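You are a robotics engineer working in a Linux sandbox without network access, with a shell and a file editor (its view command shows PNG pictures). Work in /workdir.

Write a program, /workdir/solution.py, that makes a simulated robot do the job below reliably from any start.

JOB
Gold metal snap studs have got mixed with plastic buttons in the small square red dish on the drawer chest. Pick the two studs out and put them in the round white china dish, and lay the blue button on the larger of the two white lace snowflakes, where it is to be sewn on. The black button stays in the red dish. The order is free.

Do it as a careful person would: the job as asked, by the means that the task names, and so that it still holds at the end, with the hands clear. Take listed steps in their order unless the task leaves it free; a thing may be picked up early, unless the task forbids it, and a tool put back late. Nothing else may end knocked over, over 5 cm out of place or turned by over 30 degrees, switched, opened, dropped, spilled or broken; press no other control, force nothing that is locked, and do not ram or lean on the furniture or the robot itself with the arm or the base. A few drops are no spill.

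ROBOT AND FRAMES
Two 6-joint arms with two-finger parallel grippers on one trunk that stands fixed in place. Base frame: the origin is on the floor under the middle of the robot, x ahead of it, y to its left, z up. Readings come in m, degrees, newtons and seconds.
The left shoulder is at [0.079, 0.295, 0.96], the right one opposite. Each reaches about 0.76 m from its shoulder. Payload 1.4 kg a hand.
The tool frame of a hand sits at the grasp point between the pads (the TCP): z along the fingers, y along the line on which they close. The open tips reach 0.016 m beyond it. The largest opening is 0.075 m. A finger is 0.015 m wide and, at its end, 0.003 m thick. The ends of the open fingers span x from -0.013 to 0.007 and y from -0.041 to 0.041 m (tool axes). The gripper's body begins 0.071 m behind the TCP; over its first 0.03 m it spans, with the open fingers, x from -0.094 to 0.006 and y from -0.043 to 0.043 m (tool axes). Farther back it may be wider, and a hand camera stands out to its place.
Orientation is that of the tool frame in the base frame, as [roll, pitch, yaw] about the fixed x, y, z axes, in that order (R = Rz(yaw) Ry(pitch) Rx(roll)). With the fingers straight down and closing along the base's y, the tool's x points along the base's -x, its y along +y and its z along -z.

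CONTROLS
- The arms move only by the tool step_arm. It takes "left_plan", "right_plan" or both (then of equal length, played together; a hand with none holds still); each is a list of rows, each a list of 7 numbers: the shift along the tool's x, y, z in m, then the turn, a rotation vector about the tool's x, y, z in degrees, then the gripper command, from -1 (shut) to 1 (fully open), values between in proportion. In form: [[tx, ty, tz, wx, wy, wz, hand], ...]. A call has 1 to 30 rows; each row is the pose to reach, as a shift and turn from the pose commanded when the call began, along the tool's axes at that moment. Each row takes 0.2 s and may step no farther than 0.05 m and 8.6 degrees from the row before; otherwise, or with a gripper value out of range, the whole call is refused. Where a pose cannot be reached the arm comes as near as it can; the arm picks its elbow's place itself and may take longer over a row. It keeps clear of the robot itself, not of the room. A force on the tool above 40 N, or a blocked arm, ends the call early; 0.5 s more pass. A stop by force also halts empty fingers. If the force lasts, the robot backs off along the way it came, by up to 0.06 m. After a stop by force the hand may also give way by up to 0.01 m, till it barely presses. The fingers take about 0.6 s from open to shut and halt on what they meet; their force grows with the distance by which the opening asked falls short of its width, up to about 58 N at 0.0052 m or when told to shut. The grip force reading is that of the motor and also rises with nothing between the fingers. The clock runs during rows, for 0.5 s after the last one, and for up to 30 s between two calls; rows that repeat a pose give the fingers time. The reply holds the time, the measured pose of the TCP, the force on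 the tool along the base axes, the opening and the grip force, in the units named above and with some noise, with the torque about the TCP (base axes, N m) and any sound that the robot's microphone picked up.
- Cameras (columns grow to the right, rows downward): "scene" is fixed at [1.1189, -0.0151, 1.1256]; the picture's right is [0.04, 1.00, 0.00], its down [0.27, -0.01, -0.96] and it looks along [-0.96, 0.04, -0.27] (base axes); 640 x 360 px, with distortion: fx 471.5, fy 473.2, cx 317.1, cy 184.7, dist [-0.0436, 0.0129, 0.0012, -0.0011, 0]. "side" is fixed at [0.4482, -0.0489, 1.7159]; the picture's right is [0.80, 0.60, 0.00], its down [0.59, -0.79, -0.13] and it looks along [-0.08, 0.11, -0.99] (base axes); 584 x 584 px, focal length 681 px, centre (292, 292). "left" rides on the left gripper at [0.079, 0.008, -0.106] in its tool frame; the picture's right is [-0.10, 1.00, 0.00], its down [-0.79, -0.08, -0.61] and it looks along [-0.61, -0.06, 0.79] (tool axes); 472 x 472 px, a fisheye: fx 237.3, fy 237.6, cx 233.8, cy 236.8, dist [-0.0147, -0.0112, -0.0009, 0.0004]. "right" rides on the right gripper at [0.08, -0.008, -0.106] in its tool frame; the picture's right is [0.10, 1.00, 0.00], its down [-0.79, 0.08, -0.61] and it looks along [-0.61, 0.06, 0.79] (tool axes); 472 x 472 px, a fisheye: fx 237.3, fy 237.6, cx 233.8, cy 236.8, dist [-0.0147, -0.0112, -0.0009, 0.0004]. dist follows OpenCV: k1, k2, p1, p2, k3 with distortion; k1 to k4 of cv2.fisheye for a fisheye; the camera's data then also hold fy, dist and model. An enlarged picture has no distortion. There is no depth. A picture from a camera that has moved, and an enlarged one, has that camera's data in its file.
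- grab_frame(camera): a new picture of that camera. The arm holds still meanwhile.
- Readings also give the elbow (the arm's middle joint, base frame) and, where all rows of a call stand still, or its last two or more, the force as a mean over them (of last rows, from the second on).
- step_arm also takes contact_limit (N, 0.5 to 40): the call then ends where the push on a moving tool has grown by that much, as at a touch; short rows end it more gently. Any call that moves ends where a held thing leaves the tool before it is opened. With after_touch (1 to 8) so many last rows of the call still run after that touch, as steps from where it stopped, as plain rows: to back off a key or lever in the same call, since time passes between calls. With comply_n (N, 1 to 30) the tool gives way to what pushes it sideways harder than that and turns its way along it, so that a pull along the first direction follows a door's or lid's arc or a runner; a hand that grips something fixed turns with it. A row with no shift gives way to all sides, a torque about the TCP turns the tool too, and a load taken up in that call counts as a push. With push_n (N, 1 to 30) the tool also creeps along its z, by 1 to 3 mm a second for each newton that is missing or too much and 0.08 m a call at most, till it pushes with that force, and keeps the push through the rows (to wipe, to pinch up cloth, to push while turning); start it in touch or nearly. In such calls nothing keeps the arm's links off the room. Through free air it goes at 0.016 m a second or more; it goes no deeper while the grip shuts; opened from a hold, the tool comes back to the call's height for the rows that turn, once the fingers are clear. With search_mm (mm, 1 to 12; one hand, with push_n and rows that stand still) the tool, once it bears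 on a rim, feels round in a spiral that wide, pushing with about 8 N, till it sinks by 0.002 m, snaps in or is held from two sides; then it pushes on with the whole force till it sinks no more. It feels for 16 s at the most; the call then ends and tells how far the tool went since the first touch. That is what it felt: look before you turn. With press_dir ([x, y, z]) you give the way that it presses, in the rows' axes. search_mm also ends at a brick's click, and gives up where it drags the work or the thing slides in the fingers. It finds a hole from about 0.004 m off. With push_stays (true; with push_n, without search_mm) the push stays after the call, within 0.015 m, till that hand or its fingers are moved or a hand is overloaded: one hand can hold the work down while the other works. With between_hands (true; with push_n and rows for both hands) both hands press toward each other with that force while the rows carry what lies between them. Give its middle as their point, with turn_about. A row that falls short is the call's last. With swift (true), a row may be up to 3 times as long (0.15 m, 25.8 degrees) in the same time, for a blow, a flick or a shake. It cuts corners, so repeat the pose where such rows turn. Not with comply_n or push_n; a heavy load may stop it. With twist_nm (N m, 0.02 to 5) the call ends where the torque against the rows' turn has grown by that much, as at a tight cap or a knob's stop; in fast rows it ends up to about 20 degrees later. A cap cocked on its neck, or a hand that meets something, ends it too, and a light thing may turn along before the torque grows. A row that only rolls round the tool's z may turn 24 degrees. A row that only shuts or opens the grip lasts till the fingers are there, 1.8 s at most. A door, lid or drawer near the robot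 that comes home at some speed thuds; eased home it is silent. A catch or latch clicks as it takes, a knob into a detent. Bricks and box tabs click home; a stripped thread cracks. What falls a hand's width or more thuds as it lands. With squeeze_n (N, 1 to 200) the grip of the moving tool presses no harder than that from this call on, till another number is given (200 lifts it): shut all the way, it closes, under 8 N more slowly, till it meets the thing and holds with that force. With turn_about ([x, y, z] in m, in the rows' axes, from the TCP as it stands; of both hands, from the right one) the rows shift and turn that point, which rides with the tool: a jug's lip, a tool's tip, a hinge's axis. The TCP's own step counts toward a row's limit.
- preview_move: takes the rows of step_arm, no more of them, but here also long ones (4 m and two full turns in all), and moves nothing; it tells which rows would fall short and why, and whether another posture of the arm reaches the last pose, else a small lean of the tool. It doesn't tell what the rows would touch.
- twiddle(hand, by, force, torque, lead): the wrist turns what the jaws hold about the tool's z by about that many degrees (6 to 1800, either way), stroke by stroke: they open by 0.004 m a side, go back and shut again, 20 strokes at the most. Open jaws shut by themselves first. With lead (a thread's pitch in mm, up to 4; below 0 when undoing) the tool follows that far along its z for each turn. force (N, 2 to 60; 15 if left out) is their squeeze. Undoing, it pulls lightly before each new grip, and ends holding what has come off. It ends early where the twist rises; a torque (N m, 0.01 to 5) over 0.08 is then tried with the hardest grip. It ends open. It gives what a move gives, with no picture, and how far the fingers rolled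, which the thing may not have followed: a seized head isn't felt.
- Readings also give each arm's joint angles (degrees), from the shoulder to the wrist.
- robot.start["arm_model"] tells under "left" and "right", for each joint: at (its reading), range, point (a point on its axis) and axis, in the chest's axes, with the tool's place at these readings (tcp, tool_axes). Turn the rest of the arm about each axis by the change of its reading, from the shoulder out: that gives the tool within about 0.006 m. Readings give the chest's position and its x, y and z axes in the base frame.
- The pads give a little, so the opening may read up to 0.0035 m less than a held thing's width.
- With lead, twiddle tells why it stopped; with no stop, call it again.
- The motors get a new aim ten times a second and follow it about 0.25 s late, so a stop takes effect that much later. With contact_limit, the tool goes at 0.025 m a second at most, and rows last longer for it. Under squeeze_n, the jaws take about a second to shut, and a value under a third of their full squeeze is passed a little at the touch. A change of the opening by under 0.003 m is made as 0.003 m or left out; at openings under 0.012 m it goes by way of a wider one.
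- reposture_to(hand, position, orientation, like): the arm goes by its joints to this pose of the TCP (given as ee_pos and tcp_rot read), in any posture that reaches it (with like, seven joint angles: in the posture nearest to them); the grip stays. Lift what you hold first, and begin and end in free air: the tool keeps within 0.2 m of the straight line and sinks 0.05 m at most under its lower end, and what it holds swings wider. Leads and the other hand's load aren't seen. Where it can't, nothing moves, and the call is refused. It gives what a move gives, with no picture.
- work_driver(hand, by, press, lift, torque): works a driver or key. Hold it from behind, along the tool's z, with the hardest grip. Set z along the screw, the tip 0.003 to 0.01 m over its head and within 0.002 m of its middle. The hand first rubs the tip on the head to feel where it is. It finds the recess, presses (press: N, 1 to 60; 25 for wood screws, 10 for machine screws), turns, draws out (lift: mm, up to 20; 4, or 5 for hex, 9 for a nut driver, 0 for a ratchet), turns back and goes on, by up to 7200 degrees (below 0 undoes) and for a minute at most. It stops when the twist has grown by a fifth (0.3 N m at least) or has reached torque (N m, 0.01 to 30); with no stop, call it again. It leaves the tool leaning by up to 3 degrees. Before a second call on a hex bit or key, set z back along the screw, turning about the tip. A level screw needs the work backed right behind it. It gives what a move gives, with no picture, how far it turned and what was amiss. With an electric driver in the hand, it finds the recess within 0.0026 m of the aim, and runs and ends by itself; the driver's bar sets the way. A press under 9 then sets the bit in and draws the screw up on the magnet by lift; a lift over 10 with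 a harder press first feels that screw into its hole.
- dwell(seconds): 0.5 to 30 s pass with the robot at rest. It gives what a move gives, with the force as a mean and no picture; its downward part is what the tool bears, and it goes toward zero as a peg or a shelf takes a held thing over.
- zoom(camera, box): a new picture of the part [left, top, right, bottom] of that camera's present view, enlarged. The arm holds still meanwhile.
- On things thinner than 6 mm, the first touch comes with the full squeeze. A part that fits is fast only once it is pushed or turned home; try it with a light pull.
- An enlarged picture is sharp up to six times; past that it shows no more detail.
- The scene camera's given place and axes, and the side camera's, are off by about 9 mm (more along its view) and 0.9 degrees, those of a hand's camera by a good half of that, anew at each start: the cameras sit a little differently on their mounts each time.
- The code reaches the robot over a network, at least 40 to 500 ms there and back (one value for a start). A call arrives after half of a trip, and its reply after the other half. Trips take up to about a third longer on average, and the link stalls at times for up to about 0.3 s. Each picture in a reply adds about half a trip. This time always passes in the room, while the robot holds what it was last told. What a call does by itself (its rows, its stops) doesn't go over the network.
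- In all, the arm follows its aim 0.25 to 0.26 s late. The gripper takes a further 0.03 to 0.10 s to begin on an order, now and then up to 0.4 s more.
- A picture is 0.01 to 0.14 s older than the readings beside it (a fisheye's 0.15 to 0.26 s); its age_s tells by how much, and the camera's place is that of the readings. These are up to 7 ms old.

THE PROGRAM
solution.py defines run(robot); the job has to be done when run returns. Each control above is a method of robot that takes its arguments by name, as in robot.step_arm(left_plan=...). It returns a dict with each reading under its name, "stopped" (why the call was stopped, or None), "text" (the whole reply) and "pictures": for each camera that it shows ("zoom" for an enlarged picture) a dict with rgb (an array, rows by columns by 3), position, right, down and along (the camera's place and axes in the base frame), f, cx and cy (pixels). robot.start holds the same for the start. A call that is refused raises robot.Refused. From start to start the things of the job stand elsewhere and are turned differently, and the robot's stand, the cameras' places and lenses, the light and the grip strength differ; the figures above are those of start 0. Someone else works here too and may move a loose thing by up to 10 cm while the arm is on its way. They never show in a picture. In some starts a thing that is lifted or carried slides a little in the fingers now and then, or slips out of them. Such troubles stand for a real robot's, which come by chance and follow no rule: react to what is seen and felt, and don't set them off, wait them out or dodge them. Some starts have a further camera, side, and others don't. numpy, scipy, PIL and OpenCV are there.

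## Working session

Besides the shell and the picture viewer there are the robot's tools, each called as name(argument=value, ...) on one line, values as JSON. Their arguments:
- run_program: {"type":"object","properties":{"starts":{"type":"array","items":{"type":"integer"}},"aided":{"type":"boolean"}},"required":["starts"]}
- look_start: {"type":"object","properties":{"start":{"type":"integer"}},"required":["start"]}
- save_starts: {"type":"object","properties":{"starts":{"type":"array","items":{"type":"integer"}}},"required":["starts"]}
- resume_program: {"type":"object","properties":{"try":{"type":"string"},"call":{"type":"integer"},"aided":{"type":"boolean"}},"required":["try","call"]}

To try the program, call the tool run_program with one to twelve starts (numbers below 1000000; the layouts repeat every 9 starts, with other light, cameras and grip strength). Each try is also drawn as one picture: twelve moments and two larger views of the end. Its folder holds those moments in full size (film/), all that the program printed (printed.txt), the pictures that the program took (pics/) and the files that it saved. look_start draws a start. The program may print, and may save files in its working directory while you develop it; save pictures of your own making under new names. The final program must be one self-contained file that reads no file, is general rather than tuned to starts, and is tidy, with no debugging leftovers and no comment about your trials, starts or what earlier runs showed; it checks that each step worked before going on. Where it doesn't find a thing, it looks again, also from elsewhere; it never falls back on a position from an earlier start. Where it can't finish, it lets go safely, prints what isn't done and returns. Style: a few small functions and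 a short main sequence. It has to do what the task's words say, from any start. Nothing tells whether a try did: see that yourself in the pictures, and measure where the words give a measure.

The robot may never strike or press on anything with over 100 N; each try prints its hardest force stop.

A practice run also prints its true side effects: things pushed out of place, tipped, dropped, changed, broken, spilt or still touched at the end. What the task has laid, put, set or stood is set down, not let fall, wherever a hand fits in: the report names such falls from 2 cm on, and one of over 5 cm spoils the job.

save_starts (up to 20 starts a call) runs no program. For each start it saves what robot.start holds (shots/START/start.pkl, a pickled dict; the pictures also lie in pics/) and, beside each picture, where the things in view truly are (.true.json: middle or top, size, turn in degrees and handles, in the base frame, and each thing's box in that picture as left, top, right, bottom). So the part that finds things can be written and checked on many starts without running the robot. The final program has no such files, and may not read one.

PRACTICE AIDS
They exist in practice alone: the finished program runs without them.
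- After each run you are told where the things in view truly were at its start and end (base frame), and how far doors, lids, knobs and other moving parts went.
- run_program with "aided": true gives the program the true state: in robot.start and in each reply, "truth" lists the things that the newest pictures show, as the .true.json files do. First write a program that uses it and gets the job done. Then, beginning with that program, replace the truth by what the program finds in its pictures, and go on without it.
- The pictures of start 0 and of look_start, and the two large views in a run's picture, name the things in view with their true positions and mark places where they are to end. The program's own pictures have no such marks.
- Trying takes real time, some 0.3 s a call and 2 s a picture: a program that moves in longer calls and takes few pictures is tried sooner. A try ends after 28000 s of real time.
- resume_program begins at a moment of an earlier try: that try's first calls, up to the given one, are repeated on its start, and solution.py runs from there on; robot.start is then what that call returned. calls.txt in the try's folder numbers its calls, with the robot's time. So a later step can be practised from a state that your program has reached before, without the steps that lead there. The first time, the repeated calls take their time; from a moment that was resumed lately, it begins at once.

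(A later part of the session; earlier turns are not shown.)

```bash
cd /workdir; ls; ls dev; cat dev/final.py
```

```text
dev
pics
runs
shots
solution.py
start0
a.png
an1.py
an2.py
an3.py
an4.py
an5.py
b.sh
base.py
core.py
ed.py
exp1.py
exp2.py
final.py
final_v10.py
final_v8.py
final_v9.py
kin.py
load.py
m_left.png
m_right.png
m_scene.png
m_side.png
map.png
mont.py
percep.py
sheet.py
stress.py
t1.py
t10.py
t11.py
t12.py
t13.py
t14.py
t15.py
t16.py
t2.py
t3.py
t4.py
t5.py
t6.py
t7.py
t8.py
t9.py
tail.py
truth.py
"""Put the two gold studs in the white dish and lay the blue button on the large snowflake.

Each hand finds things with its own camera and steers by it, so the errors of the arm's
readings cancel out. The red dish is called the tray here, and the white dish the bowl.
Lengths are in metres, angles in degrees.
"""
from collections import namedtuple

import cv2
import numpy as np
from scipy.optimize import least_squares
from scipy.spatial.transform import Rotation

UP = np.array([0.0, 0.0, 1.0])
TIP = np.array([0.005, 0.0, 0.016])  # the corner of the fingers' ends that the camera sees, in tool axes
TIP_WIDTH, TIP_THICKNESS, MAX_GAP, SQUEEZE = 0.012, 0.003, 0.075, 15
FINGER = np.array([(0.12 * up, 0, -up) for up in (0.04, 0.03, 0.007, 0.004, 0)] + [(-TIP_WIDTH / 2, 0, 0)]
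                  + [(-TIP_WIDTH - up, 0, -up) for up in (0, 0.004, 0.007, 0.02, 0.035)])  # outline from TIP
TRAY_HALF, TRAY_CORNER, TRAY_WALL = 0.0385, 0.011, 0.003
BOWL_RADIUS, FLAKE_RADIUS = 0.059, 0.069

Spot = namedtuple("Spot", "score centre yaw", defaults=(0.0,))  # a score from 1 on is a sure find
Item = namedtuple("Item", "name colour radius edge")  # edge: height of its rim
Place = namedtuple("Place", "name find radius floor rim")  # heights above the chest's top
Grasp = namedtuple("Grasp", "risk yaw lean offset opening")  # offset: from the item to the fingertips


class NotFound(Exception):
    """Something that the job needs is nowhere to be seen."""


# ---------------------------------------------------------------- geometry

def spin(yaw):
    return Rotation.from_euler("z", yaw, degrees=True).as_matrix()


def ahead(yaw):
    return spin(yaw)[:, 0]


def attitude(yaw, lean):
    """Tool axes with the fingers down and their tips leaning ahead along yaw."""
    return Rotation.from_euler("yz", [180 - lean, yaw], degrees=True).as_matrix()


def flat(vectors):
    """Horizontal length."""
    return np.linalg.norm(vectors[..., :2], axis=-1)


def at_height(point, z):
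    return np.r_[point[:2], z]


def grid(half, step=0.001):
    """A level grid of points, reaching half steps each way."""
    x, y = np.mgrid[-half:half + 1, -half:half + 1] * step
    return np.dstack([x, y, 0 * x])


def beyond_tray(points, centre, yaw):
    """How far points lie outside the tray's outline; negative inside it."""
    over = abs(((points - centre) @ spin(yaw))[..., :2]) - (TRAY_HALF - TRAY_CORNER)
    return flat(np.maximum(over, 0)) + np.minimum(over.max(-1), 0) - TRAY_CORNER


class View:
    """An undistorted picture, the pose of the camera that took it and the point it was aimed at."""

    def __init__(self, picture, place, axes, aim):
        self.rgb, self.f, self.c = picture["rgb"], picture["f"], np.array([picture["cx"], picture["cy"]])
        self.place, self.axes, self.aim = place, axes, aim

    def rays(self, pixels):
        return np.c_[(pixels - self.c) / self.f, np.ones(len(pixels))] @ self.axes.T

    def ground(self, pixels, z):
        rays = self.rays(pixels)
        return self.place + rays * (z - self.place[2]) / np.minimum(rays[:, 2:], -0.01)

    def from_above(self, centre, half=200, step=0.001):
        """The picture redrawn as a map of the level plane round a point, and each map pixel's place."""
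        points = centre + grid(half, step)
        local = (points - self.place) @ self.axes
        pixels = self.c + self.f * local[..., :2] / np.maximum(local[..., 2:], 1e-3)
        return cv2.remap(self.rgb, pixels.astype("f4"), None, cv2.INTER_CUBIC), points


# ---------------------------------------------------------------- the arms

class Hand:
    """One arm with its gripper, its camera and what that camera has found."""

    def __init__(self, robot, side):
        self.robot, self.side, self.reply = robot, side, robot.start
        self.model, self.lens = robot.start["arm_model"][side], robot.start["pictures"][side]
        self.chest = np.array(robot.start["chest position"])
        self.pivot = self.chest + self.model["point"][0]
        tcp, axes = self.reading()
        self.eye = axes.T @ (self.lens["position"] - tcp) - TIP
        self.eye_axes = axes.T @ np.array([self.lens[k] for k in ("right", "down", "along")]).T
        self.sag, self.opening, self.took_at = np.eye(3), MAX_GAP, None
        self.table, self.known = self.chest[2] - 0.2, {}  # calibrate() measures the table's height

    def read(self, name):
        return np.array(self.reply[f"{self.side}_{name}"])

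    def reading(self):
        return self.read("ee_pos"), Rotation.from_euler("xyz", self.read("tcp_rot"), degrees=True).as_matrix()

    def bearing(self, point):
        return np.degrees(np.arctan2(point[1] - self.pivot[1], point[0] - self.pivot[0]))

    def error(self, point):
        """The turn from the read to the true tool axes; it swings round with the shoulder."""
        heading = spin(self.bearing(point))
        return heading @ self.sag @ heading.T

    @property
    def tip(self):
        tcp, axes = self.reading()
        return tcp + axes @ TIP

    @property
    def axes(self):
        return self.error(self.tip) @ self.reading()[1]

    @property
    def gap(self):
        return float(self.read("finger_gap"))

    @property
    def holds(self):
        return self.opening == 0 and self.gap > 0.002

    def in_tray(self, point):
        return beyond_tray(point, *self.known[TRAY][1:]) < 0

    def move(self, tip=None, axes=None, opening=None, pace=0.03, rest=1, **options):
        """Go straight to a pose of the fingertips; what is left out stays as it is."""
        tcp, now = self.reading()
        tip = self.tip if tip is None else tip
        then = now if axes is None else self.error(tip).T @ axes
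        self.opening = self.opening if opening is None else opening
        shift = now.T @ (tip - then @ TIP - tcp)
        turn = Rotation.from_matrix(now.T @ then).as_rotvec(degrees=True)
        count = min(30 - rest, 1 + int(max(np.linalg.norm(shift) / pace, np.linalg.norm(turn) / 7)))
        rows = [np.r_[np.r_[shift, turn] * min(1, row / count), 2 * self.opening / MAX_GAP - 1].tolist()
                for row in range(1, count + rest + 1)]
        self.reply = self.robot.step_arm(**{f"{self.side}_plan": rows}, **options)

    def chain(self, angles):
        """Fingertip, tool axes and Jacobian at these joint angles."""
        turn, shift, axes, points = np.eye(3), self.chest, [], []
        for axis, point, angle in zip(self.model["axis"], self.model["point"], angles - self.model["at"]):
            axes.append(turn @ axis)
            points.append(turn @ point + shift)
            turn = turn @ Rotation.from_rotvec(np.multiply(axis, angle), degrees=True).as_matrix()
            shift = points[-1] - turn @ point
        tool = turn @ np.transpose(self.model["tool_axes"])
        tip = turn @ self.model["tcp"] + shift + tool @ TIP
        return tip, tool, np.c_[np.cross(axes, tip - points), axes].T

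    def reaches(self, tip, axes):
        angles, axes = self.read("joint angles"), self.error(tip).T @ axes
        low, high = np.transpose(self.model["range"])
        margin = np.array([3, 3, 0, 15, 3, 3, 3])
        for _ in range(12):
            there, tool, jacobian = self.chain(angles)
            miss = np.r_[tip - there, Rotation.from_matrix(axes @ tool.T).as_rotvec()]
            if np.linalg.norm(miss) < 1e-3:
                return True
            step = np.clip(np.degrees(np.linalg.pinv(jacobian) @ miss), -25, 25)
            angles = np.clip(angles + step, low + margin, high - margin)
        return False

    def swing(self, shift):
        """How the tool turns when only three joints make a shift."""
        jacobian = self.chain(self.read("joint angles"))[2][:, [0, 1, 4]]
        return Rotation.from_rotvec(jacobian[3:] @ np.linalg.solve(jacobian[:3], shift)).as_matrix()

    def nudge(self, shift, **options):
        """Shift the fingertips with three joints only, so that the others' friction stays out of it."""
        self.move(self.tip + shift, self.error(self.tip + shift) @ self.swing(shift) @ self.reading()[1], **options)

    def zoom(self, box, aim):
        picture = self.robot.zoom(camera=self.side, box=[int(edge) for edge in box])["pictures"]["zoom"]
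        return View(picture, self.tip + self.axes @ self.eye, self.axes @ self.eye_axes, aim)

    def look(self, point, around):
        """An enlarged picture of what lies that far around a point."""
        ray = self.eye_axes.T @ (self.axes.T @ (point - self.tip) - self.eye)
        offset = self.lens["f"] * np.arctan2(flat(ray), ray[2]) * ray[:2] / max(flat(ray), 1e-9)
        half = np.clip(self.lens["f"] * around / np.linalg.norm(ray), 40, 120)
        middle = np.clip(offset + [self.lens["cx"], self.lens["cy"]], half, len(self.lens["rgb"]) - half)
        return self.zoom([*(middle - half), *(middle + half)], point)


# ---------------------------------------------------------------- finding things in a picture

def blur(image, sigma):
    return cv2.GaussianBlur(image.astype("f4"), (0, 0), sigma)


def chroma(rgb):
    smooth = blur(rgb, 1)
    return np.moveaxis(smooth / (smooth.sum(2, keepdims=True) + 15), 2, 0)


def red(rgb):
    r, g, b = chroma(rgb)
    return (r - g > 0.13) & (b - g > -0.03)


def gold(rgb):
    """Not a plain mask: the bright yellow of metal counts for more than the dull one of cloth."""
    r, g, b = chroma(rgb)
    glint = (rgb[..., :2].min(2) > 225) & (g - b > 0.02)
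    mask = ((g - b > 0.09) & (r > 1.03 * g)) | (glint & (glint.mean() < 0.025))
    shine = (blur(rgb[..., 0], 1) - blur(rgb[..., 2], 1)) / np.percentile(rgb[rgb > 0], 90)
    return mask * np.clip(shine / 0.4, 0.55, 1)


def blue(rgb):
    r, g, b = chroma(rgb)
    return (b - r > 0.08) & (b - g > 0.06)


def colourless(rgb):
    return np.ptp(chroma(rgb), axis=0) < 0.07


def white(rgb):
    light = blur(rgb.min(2), 1)
    return colourless(rgb) & (light > 0.5 * np.percentile(light[light > 0], 90))


def mean_over(image, weights):
    kernel = (weights / (abs(weights).sum() + 1e-9)).astype("f4")
    return cv2.filter2D(image.astype("f4"), -1, kernel, borderType=cv2.BORDER_CONSTANT)


def peak(scores, points, yaw=0.0):
    index = np.unravel_index(scores.argmax(), scores.shape)
    return Spot(float(scores[index]), points[index], yaw)


def best(spots):
    return max(spots, key=lambda spot: spot.score, default=None)


def edges(image, faint):
    """Colour edges as complex numbers: the angle is twice the edge's, the size tends to 1 above faint."""
    light = np.log(blur(image, 1) + 8)
    dx, dy = np.gradient(light - 0.6 * light.mean(2, keepdims=True), axis=(0, 1))
    return ((dx + 1j * dy) ** 2).sum(2) / ((dx ** 2 + dy ** 2).sum(2) + faint ** 2)


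def follows(edge, beyond, width):
    """For each pixel, how well the edges round it follow an outline, given as the distance beyond it."""
    dx, dy = np.gradient(beyond)
    outline = np.exp(2j * np.arctan2(dy, dx) - (beyond / width) ** 2)
    return sum(mean_over(part(edge), part(outline)) * abs(part(outline)).sum()
               for part in (np.real, np.imag)) / abs(outline).sum()


def match_tray(view, guess, half, rises, turns):
    """The best match, near a guess, of the tray's outline: its rim and the foot of the wall facing the camera."""
    around, spots = grid(60), []
    foot = 0.007 * (view.place - guess.centre) / (view.place - guess.centre)[2]
    maps = [view.from_above(guess.centre + 0.001 * up * UP, half) for up in rises]
    maps = [(edges(image, 0.1), red(image), points) for image, points in maps]
    for yaw in np.add(guess.yaw, turns):
        beyond = np.minimum(beyond_tray(around, 0, yaw), beyond_tray(around, foot, yaw))
        for edge, mask, points in maps:
            redness = mean_over(mask, abs(beyond + 0.006) < 0.004)
            spots.append(peak(follows(edge, beyond, half * 1e-5) * redness / 0.42, points, yaw))
    return best(spots)


def find_tray(view, table):
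    """A red rounded square, matched from coarse to fine. Its size in the picture also gives its height."""
    spot = match_tray(view, Spot(0, at_height(view.aim, table + TRAY.rim)), 200, (-12, 0, 12), range(0, 90, 10))
    spot = match_tray(view, spot, 100, (-5, 0, 5), range(-6, 7, 2))
    return match_tray(view, spot, 80, range(-7, 8), (0,))


def find_bowl(view, table):
    """A round edge of the bowl's size with plain white inside it."""
    image, points = view.from_above(at_height(view.aim, table + BOWL.rim))
    edge, beyond = edges(image, 0.007), flat(grid(70)) - BOWL_RADIUS
    rim = np.max([follows(edge, beyond + play, 0.002) for play in (-0.003, 0, 0.003)], 0)
    return peak(rim * mean_over(white(image), abs(beyond + 0.02) < 0.012) ** 2 / 0.42, points)


def find_flake(view, table):
    """White lace that looks the same after a quarter turn, out to the large snowflake's radius."""
    image, points = view.from_above(at_height(view.aim, table + 0.003))
    light = np.log(image.min(2) + 15.0)
    lace = np.pad(blur(np.tanh((blur(light, 0.7) - blur(light, 3)) / 0.08), 0.7), 70)
    size, alike = len(image), 0
    offsets = [(u, v) for u in range(1, 70, 2) for v in range(1, 70, 2)
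               if 0.36 < np.hypot(u, v) * 0.001 / FLAKE_RADIUS < 0.9]
    for u, v in offsets:
        a, b, c, d = (lace[70 + i:70 + i + size, 70 + j:70 + j + size] for i, j in ((u, v), (-v, u), (-u, -v), (v, -u)))
        alike += (a + c) * (b + d) / len(offsets)
    return peak(alike * mean_over(white(image), flat(grid(40)) < 0.04) / 0.4, points)


def find_items(view, item, z):
    """Patches of an item's colour and size that stand out from their surroundings, the clearest first."""
    image, points = view.from_above(at_height(view.aim, z))
    mask, out = item.colour(image), flat(grid(25)) / item.radius
    scores, spots = (mean_over(mask, out < 1) - mean_over(mask, abs(out - 1.7) < 0.4)) / 0.65, []
    while scores.max() > 0.3:
        spots.append(peak(scores, points))
        scores[flat(points - spots[-1].centre) < 1.6 * item.radius] = 0
    return spots


def measure_item(view, item, guess, within):
    """The item near a guess, placed exactly by its round edge and its colour."""
    step = 0.00025
    image, points = view.from_above(guess, 64 + int(within / step), step)
    edge, mask = edges(image, 0.03), item.colour(image)
    out, off = flat(grid(64, step)) / item.radius, flat(points - guess)
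    rim = np.max([follows(edge, out - size, 0.05) for size in (0.95, 1, 1.05, 1.1)], 0)
    inside, outside = mean_over(mask, out < 1), mean_over(mask, abs(out - 1.35) < 0.15)
    return peak((rim * np.minimum(1.8, 0.9 + 3 * inside) + 1.2 * (inside - outside) - 15 * off) * (off < within), points)
< truncated lines 383-433 >
...es = sift.detectAndCompute(image, cv2.erode(image.max(2), np.ones((15, 15))))
        if len(keys) < 15:
            continue
        places = points[0, 0] + [[key.pt[1] * 0.001, key.pt[0] * 0.001, 0] for key in keys]
        for j, other_places, other_codes in features:
            matches = [a for a, b in cv2.BFMatcher().knnMatch(codes, other_codes, k=2) if a.distance < 0.7 * b.distance]
            if len(matches) >= 20:
                here, there = places[[m.queryIdx for m in matches]], other_places[[m.trainIdx for m in matches]]
                level = cv2.findHomography(here[:, :2], there[:, :2], cv2.RANSAC, 0.002)[1].ravel() > 0
                pairs.append((i, here[level], j, there[level]))
        features.append((i, places, codes))
    return pairs


def calibrate(hand):
    """Sweep once to measure the camera's mount, the hand's tilt and the table's height; returns the views."""
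    for reach in (0.43, 0.47):
        views, fingers, tips, axes = zip(*[(view, hand.zoom([134, 110, 334, 310], hand.tip), hand.tip, hand.axes)
                                           for view in sweep(hand, reach, (8, 20, 32, 44))])
        hand.eye = find_eye(hand, fingers)
        for view, tip, tool in zip(views, tips, axes):
            view.place = tip + tool @ hand.eye
        pairs = shared_points(views, hand.table)
        if pairs:
            break
    else:
        raise NotFound("the chest's top is not to be found")

    def seen_at(i, points, x):  # x: table height, common tilt, and a little play for each view
        tilt = Rotation.from_rotvec(spin(hand.bearing(tips[i])) @ (x[1:4] + x[4 + 3 * i:7 + 3 * i])).as_matrix()
        place, rays = tips[i] + tilt @ (views[i].place - tips[i]), (points - views[i].place) @ tilt.T
        return (place + rays * (x[0] - place[2]) / rays[:, 2:])[:, :2].ravel() / (views[0].place[2] - x[0])

    def misfit(x):
        return np.concatenate([seen_at(i, a, x) - seen_at(j, b, x) for i, a, j, b in pairs] + [x[4:]]) / 0.002

    x = least_squares(misfit, np.r_[hand.table, np.zeros(3 + 3 * len(views))], loss="soft_l1", x_scale=0.01).x
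    hand.table, hand.sag = x[0], Rotation.from_rotvec(x[1:4]).as_matrix()
    for view, tip in zip(views, tips):
        view.place, view.axes = tip + hand.error(tip) @ (view.place - tip), hand.error(tip) @ view.axes
    return views


# ---------------------------------------------------------------- looking about

def sweep(hand, reach, turns):
    """Swing the hand inward over the chest and take a wide view at each stop."""
    for yaw in -np.sign(hand.pivot[1]) * np.array(turns):
        hand.move(at_height(hand.pivot, hand.table + 0.15) + reach * ahead(yaw), attitude(yaw, 15), MAX_GAP, rest=2)
        yield hand.zoom([126, 40, 346, 260], hand.tip)


def hover(hand, point, turn=0):
    """Look down on a point from close by, with the hand turned aside by so many degrees."""
    yaw = hand.bearing(point) + turn
    hand.move(at_height(point, hand.table + 0.1) - 0.02 * ahead(yaw), attitude(yaw, 20), MAX_GAP, rest=2)
    return hand.look(point, 0.085)


def locate(hand, place, turn=0):
    """See a place from close by, searching the top anew if it isn't where it was last seen."""
    for reach in (None, 0.47, 0.38):
        if reach:
            hand.known[place] = best(place.find(view, hand.table) for view in sweep(hand, reach, range(-4, 57, 12)))
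        for aside in (turn, turn - 25):
            view = hover(hand, hand.known[place].centre, aside)
            spot = place.find(view, hand.table)
            if spot.score >= 1:
                centred = flat(spot.centre - hand.known[place].centre) < 0.03
                hand.known[place] = spot
                if centred:
                    return view
    raise NotFound(f"the {place.name} is not to be found")


def find_loose(hand, item, goal, turn, lost):
    """An item that isn't at its goal yet, and a view of it: in the tray, where one was lost, or round about."""
    def loose(view):
        return [measure_item(view, item, spot.centre, 0.004) for spot in find_items(view, item, hand.table + TRAY.floor)
                if flat(spot.centre - view.aim) < 0.1 and flat(spot.centre - hand.known[goal].centre) > goal.radius]

    view = locate(hand, TRAY, turn)
    spot = best(spot for spot in loose(view) if hand.in_tray(spot.centre))
    if spot:
        return spot.centre, view
    start = hand.known[TRAY].centre
    way = np.linspace(start, hand.known[goal].centre, 4)[1:]
    for point in (*lost[::-1], *way, *(start + 0.08 * ahead(yaw) for yaw in (-50, 0, 50, 110))):
        spot = best(loose(hover(hand, point, turn)))
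        if spot and spot.score > 0.9:
            view = hover(hand, spot.centre, turn)
            spot = best(loose(view))
            if spot and spot.score > 1.1:
                return spot.centre, view
    return None


# ---------------------------------------------------------------- picking and placing

def clearance(hand, points, centre, others):
    """How far points near centre stay from the tray's wall and from other things, sideways or overhead."""
    beyond = beyond_tray(points, *hand.known[TRAY][1:])
    wall = -beyond - TRAY_WALL if hand.in_tray(centre) else beyond
    rooms = [np.maximum(flat(points - top) - radius, points[..., 2] - top[2]) for top, radius in others]
    return np.min([np.maximum(wall, points[..., 2] - hand.table - TRAY.rim), *rooms], 0)


def risk(room):
    return np.exp(-room / 0.001)


def bite_risk(item, bite, lean):
    """The bite is how far along the fingers' ends the item lies; tilted ends soon pass over a thin item."""
    lifted = np.maximum(bite * np.radians(lean + 3.5), (bite - TIP_WIDTH) * np.radians(lean - 3.5))
    return risk(bite + 0.0015) + risk(TIP_WIDTH - bite) + risk(7 * (item.edge - lifted))


def fit_fingers(hand, item, centre, others, yaw, lean):
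    """The safest grasp in one attitude."""
    bites, gaps = np.arange(0, TIP_WIDTH, 0.001), np.arange(0.001, 0.0051, 0.0005)
    bite, side, gap, outer, _, _ = np.ix_(bites, [1, -1], gaps, [0, 1], [0], [0])
    across = side * (item.radius + outer * (gap + TIP_THICKNESS - 0.1 * FINGER[:, 2:]))
    points = centre - item.edge * UP - bite * ahead(yaw) + across * ahead(yaw + 90) + FINGER @ attitude(yaw, lean).T
    fingers = risk(gaps) + risk(clearance(hand, points, centre, others).min((3, 4)))
    risks = fingers.min(2).sum(1) + bite_risk(item, bites, lean)
    left, right = gaps[fingers[risks.argmin()].argmin(1)]
    offset = spin(yaw) @ [-bites[risks.argmin()], (left - right) / 2, -item.edge]
    return Grasp(risks.min(), yaw, lean, offset, 2 * item.radius + left + right)


def plan_grasp(hand, item, centre, view, turn):
    """The safest grasp that the arm reaches and the camera can watch; turn breaks ties."""
    others = [(spot.centre + 0.004 * UP, kind.radius) for kind in (STUD, BLUE, BLACK)
              for spot in find_items(view, kind, centre[2])
              if spot.score > 0.6 and flat(spot.centre - centre) > 1.5 * item.radius]
    bowl = [(hand.known[BOWL].centre, BOWL_RADIUS + 0.003)] if hand.known[BOWL].score >= 1 else []
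    options = []
    for aside in range(-110, 111, 10):
        for lean in (1.5, 4, 8, 13, 18, 24, 30):
            yaw = hand.bearing(centre) + aside
            grasp = fit_fingers(hand, item, centre, others + bowl, yaw, lean)
            sight = centre + np.outer(np.linspace(0, 0.4, 40), attitude(yaw, lean) @ hand.eye)
            hidden = risk(clearance(hand, sight, centre, bowl).min())
            options.append(grasp._replace(risk=grasp.risk + hidden + 0.0005 * abs(aside - turn) + 0.003 * lean))
    for grasp in sorted(options, key=lambda option: option.risk):
        if grasp.risk < risk(-0.006) and hand.reaches(centre + 0.03 * UP, attitude(grasp.yaw, grasp.lean)):
            return grasp
    return None


def lower(hand, aim, lowest):
    """Sink in steps toward the point that aim() gives, till something bears or the tips are down to lowest.

    Contact shows as ordered travel that the arm doesn't make. False if aim() loses its point.
    """
    slack, pauses = -0.02, 0  # at first the joints' friction may swallow this much
    for _ in range(40):
        target = aim()
        if target is None:
            return False
        before = hand.tip
        height = before[2] - target[2]
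        miss = (target - before) * (slack < 0.002)  # steering while in touch would drag things along
        drop = np.clip(height - 0.012, 0.003, 0.012)
        if flat(miss) > 0.003 and 0.009 < height < 0.015 and pauses < 4:
            drop, pauses = 0, pauses + 1
        hand.nudge(at_height(miss * np.clip(flat(miss) / 0.006, 0.6, 1), -drop))
        sunk = before[2] - hand.tip[2]
        slack = 0 if sunk > 0.6 * drop > 0 else slack + drop - sunk
        if hand.tip[2] < lowest or slack > max(0.007, 1.2 * drop):
            break
    return True


def rise(hand, height):
    """Lift the fingertips straight up; the first step leans outward against the arm's inward drag."""
    for outward in (0.15, 0, 0, 0):
        left = hand.table + height - hand.tip[2]
        if left > 0.003:
            hand.nudge(left * (UP + outward * ahead(hand.bearing(hand.tip))), pace=0.01)


def grip(hand, item, opening):
    """Shut the fingers, and open them again if what stops them can't be the item."""
    hand.move(opening=0, rest=4, squeeze_n=SQUEEZE)
    hand.took_at = hand.tip, hand.axes
    if not 0.5 < hand.gap / item.radius < 2.1:
        hand.move(opening=opening, rest=2)


def pick(hand, item, centre, grasp):
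    """Steer the fingers down round an item by sight, shut them and lift. Gives up if the item is gone."""
    axes, within = attitude(grasp.yaw, grasp.lean), 0.028

    def aim():
        nonlocal centre, within
        spot = measure_item(hand.look(centre, 0.03), item, centre, within)
        if spot.score >= 1:
            centre, within = spot.centre, 0.01
        return centre + grasp.offset if spot.score >= 1 or hand.tip[2] < centre[2] + 0.012 else None

    hand.move(at_height(centre, hand.tip[2]), axes, grasp.opening, squeeze_n=200)
    hand.move(centre + grasp.offset + 0.04 * UP, hand.swing(0.04 * UP) @ axes, rest=2)
    for allowed in (0.6, 1.2, np.inf):
        there = settled = lower(hand, aim, hand.table - 0.01)
        if there:  # the touch tells the floor's height, and with it where the item truly lies
            centre = at_height(centre, min(hand.tip[2], hand.table + TRAY.floor + 0.004) + item.edge)
            aim()
            bite, aside, _ = (centre - hand.tip) @ spin(grasp.yaw)
            settled = bite_risk(item, bite, grasp.lean) + risk(grasp.opening / 2 - item.radius - abs(aside)) < allowed
        if settled:
            grip(hand, item, grasp.opening)
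        if hand.holds and hand.in_tray(centre):
            hand.table = hand.tip[2] - TRAY.floor
        rise(hand, TRAY.rim + 0.015)
        if settled or not there:
            return


def fetch(hand, item, centre, view, turn):
    """Plan and make the grasp of an item seen in a view."""
    if item is STUD and not shows_post(view, centre):
        item = UPTURNED
    sight = view.place - centre
    centre = centre + sight * item.edge / sight[2]
    grasp = plan_grasp(hand, item, centre, view, turn)
    if grasp:
        pick(hand, item, centre, grasp)


def carry(hand, item, goal, offset):
    """Bring the held item over its goal, following that if it was moved. Returns where the tips are to go down."""
    seen = False
    for _ in range(10):
        hanging = max(0, 2 * item.radius - 0.002 - hand.gap)  # an item that has swivelled hangs lower
        height = max(goal.rim, TRAY.rim) + 0.013 + hanging
        rise(hand, height)
        spot = hand.known[goal]
        yaw = hand.bearing(spot.centre)
        target = at_height(spot.centre, hand.table + goal.floor) + offset - 0.004 * ahead(yaw)
        if not hand.holds or flat(target - hand.tip) < 0.01:
            return target if hand.holds and seen else None
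        part = 1 / np.ceil(flat(target - hand.tip) / 0.08)
        turn = Rotation.from_matrix(attitude(yaw, 10) @ hand.axes.T).as_rotvec()
        hand.move(at_height(hand.tip + part * (target - hand.tip), hand.table + height),
                  Rotation.from_rotvec(part * turn).as_matrix() @ hand.axes, pace=0.02)
        now = goal.find(hand.look(spot.centre, 0.12), hand.table)
        seen = flat(now.centre - spot.centre) < (0.13 if now.score >= 1 else 0.015 if part == 1 else 0)
        if seen:
            hand.known[goal] = now
    return None


def set_down(hand, item, target):
    lower(hand, lambda: target if hand.holds else None, target[2] + 0.001)
    hand.move(opening=2 * item.radius + 0.007, rest=2)


def put_back(hand, item):
    tip, axes = hand.took_at
    hand.move(at_height(tip, hand.tip[2]), axes, pace=0.02)
    set_down(hand, item, tip)


def survey(hand):
    """Calibrate a hand and note where it sees the three places."""
    views = calibrate(hand)
    hand.known = {place: best(place.find(view, hand.table) for view in views) for place in (TRAY, BOWL, FLAKE)}
    locate(hand, TRAY)
    hand.table = hand.known[TRAY].centre[2] - TRAY.rim


def deliver(hand, item, count, goal):
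    """Move items to their goal till that many are seen lying there."""
    lost = []
    for turn in (0,) * count + (0, 30, -30) * 3:
        view = locate(hand, goal, turn)
        if count_on(hand, view, item, goal) >= count:
            return True
        offset = clear_patch(hand, view) if goal is BOWL else 0
        found = find_loose(hand, item, goal, turn, lost)
        if found:
            fetch(hand, item, *found, turn)
        if hand.opening == 0:
            target = carry(hand, item, goal, offset)
            if not hand.holds:
                lost.append(hand.tip)
            elif target is None:
                put_back(hand, item)
            else:
                set_down(hand, item, target)
        rise(hand, BOWL.rim + 0.02)
    return count_on(hand, locate(hand, goal), item, goal) >= count


def park(hand):
    hand.move(hand.pivot + [0.24, 0, 0.05], attitude(0, 0), MAX_GAP)


def run(robot):
    left, right = Hand(robot, "left"), Hand(robot, "right")
    park(left)
    for hand, item, count, goal in ((right, STUD, 2, BOWL), (left, BLUE, 1, FLAKE)):
        try:
            survey(hand)
            if not deliver(hand, item, count, goal):
                print(f"Not done: a {item.name} is not to be seen at the {goal.name}.")
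            if hand is left and not count_on(hand, locate(hand, TRAY), BLACK, TRAY):
                print("Not done: the black button is not to be seen in the red dish.")
        except (NotFound, robot.Refused) as trouble:
            print(f"Not done: moving the {item.name} to the {goal.name} ({trouble}).")
            if hand.holds:
                put_back(hand, item)
            rise(hand, BOWL.rim + 0.02)
        park(hand)
```

```bash
cd /workdir; cat dev/tail.py; echo -----; cat dev/stress.py; echo -----; cat dev/ed.py; echo -----; cat dev/b.sh; echo ----; cat dev/sheet.py; echo ----; cat dev/load.py; ls runs
```

```text
# ================= development logging =================
import pickle as _pk, traceback as _tb
np.set_printoptions(suppress=True,linewidth=200,precision=1)
LOG=[];TXT=[];SUM=[];TAG=['']
def note(*a): TXT.append(' '.join(str(x) for x in a))
def brief(*a): note('#',*a);SUM.append(' '.join(str(x) for x in a))
_move=Hand.move
def move(s,tip=None,*a,**k):
    t0=s.tip;held=s.holds;_move(s,tip,*a,**k);r=s.reply
    extra=[l for l in r['text'].split('\n') if not l.startswith(('left_','right_','chest','t:')) and 'joints allow' not in l]
    note(s.side[0],r['t'],TAG[-1],'want',((t0 if tip is None else tip)-t0)*1000,'moved',(s.tip-t0)*1000,'at',s.tip*1000,'F',r[s.side+'_wrist_force'],'gap',s.gap,r['stopped'] or '',extra or '')
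    if r['stopped']: brief('STOP',r['t'],TAG[-1],str(r['stopped'])[:50],s.tip*1000)
    if k.get('squeeze_n')==SQUEEZE: brief('shut g%.1f'%(s.gap*1000))
    if held and s.opening>0: brief('rel z%.1f F%.1f'%(s.tip[2]*1000,r[s.side+'_wrist_force'][2]))
    elif held and not s.holds: brief('LOST',r['t'],TAG[-1],s.tip*1000)
Hand.move=move
_zoom=Hand.zoom
def zoom(s,box,aim):
    v=_zoom(s,box,aim);d=dict(v.__dict__);d['rgb']=cv2.imencode('.jpg',v.rgb,[1,97])[1].tobytes()
    LOG.append(dict(tag=TAG[-1],side=s.side,view=d,pose=(s.tip,s.axes),gap=s.gap,t=s.reply['t'],pivot=s.pivot,eye=s.eye,eye_axes=s.eye_axes,sag=s.sag,table=s.table))
    return v
Hand.zoom=zoom
def wrap(name,after=None):
    f=globals()[name]
    def g(*a,**k):
        TAG.append(name)
        try: r=f(*a,**k)
        finally: TAG.pop()
        if after: after(r,*a)
        return r
    globals()[name]=g;return g
def sp(s): return 'None' if s is None else '%.2f %s %.0f'%(s.score,s.centre*1000,s.yaw)
def _meas(r,v,item,g,w):
    sc=r.score;r=r.centre if sc>=1 else None
    p,R=LOG[-1]['pose'];y=R[:,1];fw=np.cross(y,UP)
    LOG[-1]['rel']=None if r is None else np.array([fw@(r-p),y@(r-p),r[2]-p[2]])*1000
    note('   meas %.2f'%sc,None if r is None else r*1000,'rel',LOG[-1]['rel'])
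def _pick(r,h,*a): LOG[-1]['tag']='touch';brief('rel',LOG[-1].get('rel'),'g%.1f'%(h.gap*1000))
wrap('measure_item',_meas)
wrap('calibrate',lambda r,h:brief('\n ',h.side,'table %.0f'%(h.table*1000),'sag',Rotation.from_matrix(h.sag).as_rotvec(degrees=True),'eye',h.eye*1000))
wrap('locate',lambda r,h,p,*a:note('located',p.name,sp(h.known[p])))
wrap('find_loose',lambda r,h,*a:brief('\n    t%.0f loose'%h.reply['t'],None if r is None else r[0]*1000))
wrap('count_on',lambda r,h,v,i,p:(brief('n=%d'%r),LOG[-1].update(tag='count')))
def _plan(r,h,i,c,*a):
    if r is None: return brief('NOPLAN')
    brief('UP '*(i is UPTURNED)+'r%.1f yaw%.0f lean%.0f b%.0f op%.0f'%(r.risk,r.yaw-h.bearing(c),r.lean,-r.offset@ahead(r.yaw)*1000,r.opening*1000))
wrap('plan_grasp',_plan)
wrap('lower',lambda r,h,*a:TAG[-1]=='pick' and brief('z%.1f'%(h.tip[2]*1000) if r else 'gone'))
wrap('pick',_pick);wrap('rise');wrap('set_down');wrap('put_back',lambda *a:brief('PUTBACK'))
wrap('carry',lambda r,h,*a:brief('carry',None if r is None else r*1000,'g%.1f'%(h.gap*1000)))
TRAY,BOWL,FLAKE=[p._replace(find=wrap(p.find.__name__,lambda r,*a,n=p.name:note('   find',n,sp(r)))) for p in(TRAY,BOWL,FLAKE)]
_run=run
def run(robot):
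    try: _run(robot)
    except BaseException: brief(_tb.format_exc());raise
    finally:
        _pk.dump(LOG,open('log.pkl','wb'));open('notes.txt','w').write('\n'.join(TXT)+'\n');open('brief.txt','w').write(' | '.join(SUM)+'\n')
-----

# ---- stress harness: own drops and wrong memories
_carry,_fetch,STATE=carry,fetch,{}
def _rng(hand): return STATE.setdefault('rng',np.random.default_rng(int(abs(sum(hand.robot.start['left_wrist_force'])*10)+hand.lens['f']*100)))
def carry(hand,item,goal,offset):
    rng=_rng(hand);n=STATE[hand.side]=STATE.get(hand.side,0)+1
    if hand.holds and n in ((1,3) if item is STUD else (1,)):
        u=rng.uniform(0,0.62 if item is STUD else 0.8);rise(hand,max(goal.rim,TRAY.rim)+0.013)
        hand.move(hand.tip+u*at_height(hand.known[goal].centre-hand.tip,0),pace=0.02)
        hand.move(opening=0.03,rest=2);SUM.pop();hand.move(opening=0,rest=3);brief('DROP %.2f'%u)
        return None
    if n==2:
        k=hand.known[goal];hand.known[goal]=k._replace(centre=k.centre+rng.uniform(0.05,0.1)*ahead(rng.uniform(0,360)));brief('SHIFT',(hand.known[goal].centre-k.centre)*1000)
    return _carry(hand,item,goal,offset)
-----
class F:
    def __init__(s,p='dev/final.py'): s.p=p;s.s=open(p).read()
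    def rep(s,a,b):
        assert s.s.count(a)==1,(s.s.count(a),a)
        s.s=s.s.replace(a,b)
    def between(s,a,b,new):
        i=s.s.index(a);j=s.s.index(b,i) if b else len(s.s);s.s=s.s[:i]+new+s.s[j:]
    def save(s):
        open(s.p,'w').write(s.s);open('solution.py','w').write(open('dev/final.py').read()+open('dev/tail.py').read())
-----
for d in /workdir/runs/$1*; do echo -n "== ${d##*/}"; sed -E 's/carry \[[^]]*\]/carry/;s/\[ +/[/g;s/\|//g;s/eye \[[^]]*\]//;s/stopped in row [0-9]+ \([a-z]+ hand\): the held thing left \[[^]]*\]//g;s/ +/ /g;s/ \]/]/g;s/z7([0-9][0-9])/z\1/g' $d/brief.txt; done
----
import pickle,numpy as np,cv2,sys,glob
L=[]
for d in sorted(glob.glob(sys.argv[1])):
    for l in pickle.load(open(d+'/log.pkl','rb')): l['run']=d.split('start')[-1]; L.append(l)
tags=sys.argv[2].split(',');n=int(sys.argv[3]);S=int(sys.argv[4])
L=[l for l in L if l['tag'] in tags or tags==['all']]
if len(sys.argv)>5: L=eval('L[%s]'%sys.argv[5]) if ':' in sys.argv[5] else [l for l in L if eval(sys.argv[5],dict(l))]
ims=[]
for l in L:
    im=l['view']['rgb']
    if isinstance(im,bytes): im=cv2.imdecode(np.frombuffer(im,'u1'),1)
    im=cv2.resize(im[...,::-1],(S,S),interpolation=cv2.INTER_AREA)
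    cv2.putText(im,'%s %s %s %.0f'%(l['run'],l['side'][0],l['tag'],l['t']),(3,13),0,0.42,(0,255,255),1);ims.append(im)
print(len(ims))
while len(ims)%n: ims.append(ims[0]*0)
cv2.imwrite('/workdir/dev/a.png',np.vstack([np.hstack(ims[i:i+n]) for i in range(0,len(ims),n)]))
----
import pickle,glob,numpy as np,cv2
from scipy.spatial.transform import Rotation as Rot
def spin(a): return Rot.from_euler('z',a,degrees=True).as_matrix()
def entries(pat,View,tags=None):
    for d in sorted(glob.glob(pat)):
        L=pickle.load(open(d+'/log.pkl','rb'))
        for i,l in enumerate(L):
            if tags and l['tag'] not in tags: continue
            v=View.__new__(View);v.__dict__.update(l['view'])
            if 'c' in l['view']: v.centre=v.c
            if isinstance(v.rgb,bytes): v.rgb=cv2.imdecode(np.frombuffer(v.rgb,'u1'),1)
            if np.allclose(l['sag'],np.eye(3)):
                last=[m for m in L if m['side']==l['side']][-1]
                p,R=l['pose'];Z=spin(np.degrees(np.arctan2(*(p-l['pivot'])[1::-1])));R=Z@last['sag']@Z.T@R
                v.place=p+R@last['eye'];v.axes=R@l['eye_axes']
            l['run']=d.split('start')[-1];l['i']=i
            yield l,v
def true(l,name): return [t for t in l.get('truth') or [] if t['name']==name]
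def sheet(ims,n,path='/workdir/dev/a.png'):
    ims=list(ims)
    while len(ims)%n: ims.append(ims[0]*0)
    cv2.imwrite(path,np.vstack([np.hstack(ims[i:i+n]) for i in range(0,len(ims),n)])[...,::-1])
def label(im,s,y=12): cv2.putText(im,s,(2,y),0,0.4,(255,255,0),1);return im
002_start0
003_start1
003_start3
003_start5
004_start1
005_start0
005_start2
005_start4
005_start6
005_start7
005_start8
006_start20
006_start21
006_start22
007_start22
007_start23
007_start24
007_start25
008_start23
008_start26
008_start27
008_start28
008_start29
008_start30
008_start31
008_start32
009_start0
010_start1
010_start2
010_start4
010_start7
011_start1
011_start4
011_start7
012_start1
012_start4
012_start7
013_start27
013_start32
013_start33
013_start34
013_start35
013_start36
014_start37
014_start38
014_start39
014_start40
014_start43
014_start45
```

```bash
cd /workdir; sed -n 325,385p dev/final.py; sh dev/b.sh 014_start37; sh dev/b.sh 014_start40; sh dev/b.sh 014_start45
```

```text
    image, points = view.from_above(guess, 64 + int(within / step), step)
    edge, mask = edges(image, 0.03), item.colour(image)
    out, off = flat(grid(64, step)) / item.radius, flat(points - guess)
    rim = np.max([follows(edge, out - size, 0.05) for size in (0.95, 1, 1.05, 1.1)], 0)
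    inside, outside = mean_over(mask, out < 1), mean_over(mask, abs(out - 1.35) < 0.15)
    return peak((rim * np.minimum(1.8, 0.9 + 3 * inside) + 1.2 * (inside - outside) - 15 * off) * (off < within), points)


def shows_post(view, centre):
    return abs(edges(view.from_above(centre, 10, 0.0003)[0], 0.05)).mean() > 0.3


def clear_patch(hand, view):
    """The offset from the bowl's middle to a bare part of its floor."""
    image = view.from_above(at_height(hand.known[BOWL].centre, hand.table + BOWL.floor), 30)[0]
    bare = mean_over(white(image), flat(grid(12)) < 0.012)
    return peak((bare - 5 * flat(grid(30))) * (flat(grid(30)) < 0.016), grid(30)).centre


def count_on(hand, view, item, place):
    spots = find_items(view, item, hand.table + place.floor)
    return sum(flat(spot.centre - hand.known[place].centre) < place.radius for spot in spots)


STUD = Item("stud", gold, 0.0065, 0.0007)
UPTURNED = STUD._replace(edge=0.0035)  # standing on its post
BLUE = Item("blue button", blue, 0.0107, 0.002)
BLACK = Item("black button", colourless, 0.0107, 0.002)
TRAY = Place("red dish", find_tray, 0.04, 0.006, 0.013)
BOWL = Place("white dish", find_bowl, 0.045, 0.009, 0.04)
FLAKE = Place("large snowflake", find_flake, 0.03, 0.007, 0.003)


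# ---------------------------------------------------------------- calibration

def find_eye(hand, views):
    """The camera's place on the gripper, from the fingertips: they stay dark while the background changes."""
    light = blur(np.max([view.rgb.max(2) for view in views], 0), 0.8)
    shade = np.median([light[-30:, :30], light[-30:, -30:]])
    dark = (light < shade + 0.4 * (np.median(light) - shade)).astype("u1")
    labels = cv2.connectedComponents(cv2.morphologyEx(dark, cv2.MORPH_OPEN, np.ones((3, 3))))[1]
    tips = []
    for corner in (labels[-30:, :30], labels[-30:, -30:]):
        rows, columns = np.nonzero(labels == np.bincount(corner[corner > 0], minlength=1).argmax())
        tips.append([columns[rows < rows.min() + views[-1].f / 75].mean(), rows.min()])
    rays = views[-1].rays(np.array(tips)) @ hand.axes
    rays /= rays[:, 2:]
    eye = -rays.mean(0) * (hand.gap + TIP_THICKNESS) / max(np.linalg.norm(rays[0] - rays[1]), 0.01)
    return eye if np.linalg.norm(eye - hand.eye) < 0.02 else hand.eye


def shared_points(views, z):
    """For pairs of views, where on the plane z each of them sees the same features of the table."""
    sift, features, pairs = cv2.SIFT_create(contrastThreshold=0.02), [], []
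    for i, view in enumerate(views):
        image, points = view.from_above(at_height(view.aim, z))
        keys, codes = sift.detectAndCompute(image, cv2.erode(image.max(2), np.ones((15, 15))))
        if len(keys) < 15:
            continue
        places = points[0, 0] + [[key.pt[1] * 0.001, key.pt[0] * 0.001, 0] for key in keys]
        for j, other_places, other_codes in features:
== 014_start37
 right table 754 sag [-1.1 1.7 -0.1] n=0 
 t36 loose [433.2 37.5 764.] r0.2 yaw-50 lean2 b3 op22 z66.6 z66.5 shut g11.7 rel [1.7 -1.3 0.7] g11.7 DROP 0.57 n=0 
 t93 loose [432.4 4.2 766.6] r0.1 yaw0 lean4 b2 op22 z65.3 shut g11.9 rel [0.8 0. 0.7] g11.9 SHIFT [-60.5 17.8 0.] carry g11.9 rel z68.5 F1.9 n=1 
 t151 loose [449.9 -88.9 765.4] r0.1 yaw20 lean2 b3 op23 z61.6 shut g3.7 rel [5.9 0.8 0.7] g3.7 DROP 0.09 n=1 
 t209 loose [546.7 149. 765.4] NOPLAN n=1 
 t228 loose [463.7 -79.5 765.4] UP r1.6 yaw30 lean18 b9 op23 gone rel None g23.5 n=1 
 t267 loose [548.3 148. 765.4] NOPLAN n=1 
 t301 loose [547.6 149.7 765.4] NOPLAN n=1 
 t319 loose [462.2 -81.7 765.4] UP r0.6 yaw20 lean18 b8 op23 gone rel None g22.8 n=1 
 t358 loose [547.8 217.7 765.4] NOPLAN n=1 
 t390 loose [546.9 151.2 765.4] NOPLAN n=1 
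 t408 loose [461.5 -80.5 765.4] UP r0.7 yaw20 lean18 b8 op23 gone rel None g22.8 n=1 
 left table 763 sag [0.7 -2.1 -0.4] n=0 
 t451 loose [472.3 -9.5 763.3] r0.3 yaw-50 lean24 b3 op29 z63.7 z64.1 z64.0 shut g20.6 rel [-2.6 2.4 2.] g20.6 DROP 0.60 n=0 
 t527 loose [476. 110.8 764.2] r0.1 yaw-90 lean2 b4 op31 z60.1 shut g20.6 rel [6.9 -1.7 2.] g20.6 SHIFT [64.6 49.5 0.] carry None g20.6 rel z60.9 F2.8 PUTBACK n=0 
 t612 loose [482. 109.6 764.2] r0.0 yaw30 lean2 b5 op31 z62.5 shut g21.1 rel [6. 0.9 2.] g21.1 carry g21.1 rel z64.2 F1.9 n=1 n=1
== 014_start40
 right table 756 sag [0. 0.2 2.] n=0 
 t42 loose [433.6 -52.9 762.7] r0.2 yaw10 lean4 b2 op23 z64.5 shut g11.7 rel [1.7 -0.6 0.7] g11.7 DROP 0.29 n=0 
 t86 loose [433.3 -17.2 764.5] r0.1 yaw-40 lean2 b3 op22 z64.3 shut g11.9 rel [2.1 0.6 0.7] g11.9 SHIFT [91.6 -16.5 0.] carry g11.9 rel z67.9 F2.4 n=1 
 t156 loose [445.7 -108.8 764.2] r0.1 yaw-50 lean2 b3 op22 z61.2 shut g0.0 rel [3.7 0.1 0.7] g22.0 n=1 
 t217 loose None n=1 
 t247 loose None n=1 
 t275 loose None n=1 
 t303 loose None n=1 
 t331 loose None n=1 
 t359 loose None n=1 
 t387 loose None n=1 
 t416 loose None n=1 
 left table 762 sag [-0.2 -1.8 0.9] n=0 
 t454 loose [473.4 -60.5 762.6] r0.4 yaw-50 lean24 b3 op28 z65.7 z65.8 shut g20.9 rel [3. 2.1 2.] g20.9 DROP 0.26 n=0 
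 t521 loose [473.2 -14. 765.5] r0.8 yaw-60 lean13 b1 op28 z64.4 shut g20.9 rel [1.2 0.1 2.] g20.9 SHIFT [38.9 -83.7 0.] carry None g20.9 rel z72.1 F6.5 PUTBACK n=0 
 t634 loose None n=0 
 t661 loose None n=0 
 t686 loose None n=0 
 t711 loose None n=0 
 t734 loose None n=0 
 t758 loose None n=0 
 t782 loose None n=0 
 t808 loose None n=0 n=1
== 014_start45
 right table 747 sag [1.5 4.2 -1.7] n=0 
 t41 loose [430.4 98.8 769.1] r0.2 yaw-90 lean4 b2 op23 z68.1 shut g11.7 rel [2.1 -0.4 0.7] g11.7 DROP 0.06 n=0 
 t89 loose [432.4 65.3 768.2] r0.2 yaw-40 lean4 b2 op22 z66.5 shut g11.9 rel [1. -0.3 0.7] g11.9 SHIFT [18.4 64.9 0.] carry g11.9 rel z70.2 F1.5 n=1 
 t149 loose [455.4 116.1 766.4] r7.1 yaw50 lean30 b-0 op19 z80.1 z79.2 z79.5 shut g0.0 rel [-1.2 0.3 -8.4] g19.0 n=1 
 t224 loose [456.2 127.6 766.4] r7.4 yaw40 lean30 b0 op23 z70.9 z75.7 shut g0.0 rel [-0.8 0.1 -4.6] g23.0 n=1 
 t288 loose [460.2 113.3 766.4] r2.7 yaw40 lean30 b1 op18 z82.6 z76.4 shut g0.0 rel [-0.6 -1.2 -5.3] g17.0 n=1 
 t348 loose [459.2 118.3 766.4] r1.3 yaw-50 lean30 b0 op19 z77.9 z83.0 z74.2 shut g0.0 rel [-2.6 0.6 -3.1] g19.0 n=1 
 t420 loose [457.7 118.6 766.4] r2.5 yaw40 lean30 b1 op21 z80.2 z75.2 shut g0.0 rel [0.4 -1.3 -4.1] g21.0 n=1 
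 t482 loose [455.4 117.3 766.4] r0.4 yaw30 lean30 b0 op23 z80.5 z77.2 shut g0.0 rel [-0.6 0.3 -6.1] g23.0 n=1 
 t540 loose [456.7 128.3 766.4] r0.5 yaw30 lean30 b0 op23 z79.2 z85.0 z75.1 shut g0.0 rel [0.8 -0.2 -4.] g23.0 n=1 
 t606 loose [463.2 137.6 766.4] r0.6 yaw30 lean24 b1 op23 z76.2 z73.6 z73.5 shut g0.0 rel [-0. -0. -2.4] g23.0 n=1 
 t679 loose [470.2 130.8 766.4] r0.4 yaw30 lean24 b0 op23 z76.9 z74.1 z75.2 shut g0.0 rel [-1.6 -0.1 -4.1] g23.0 n=1 
 left table 759 sag [-1.3 1.2 1.2] n=0 
 t786 loose [478.5 79.2 764.4] r0.1 yaw100 lean2 b5 op31 z64.5 shut g20.8 rel [5.1 2.4 2.] g20.7 DROP 0.35 n=0 
 t832 loose [457.2 110.7 764.4] r0.0 yaw10 lean2 b5 op31 z64.4 shut g21.0 rel [4.9 -0.1 2.] g21.0 SHIFT [-25.5 -56.8 0.] carry g21.0 rel z65.5 F0.6 n=1 n=1
```

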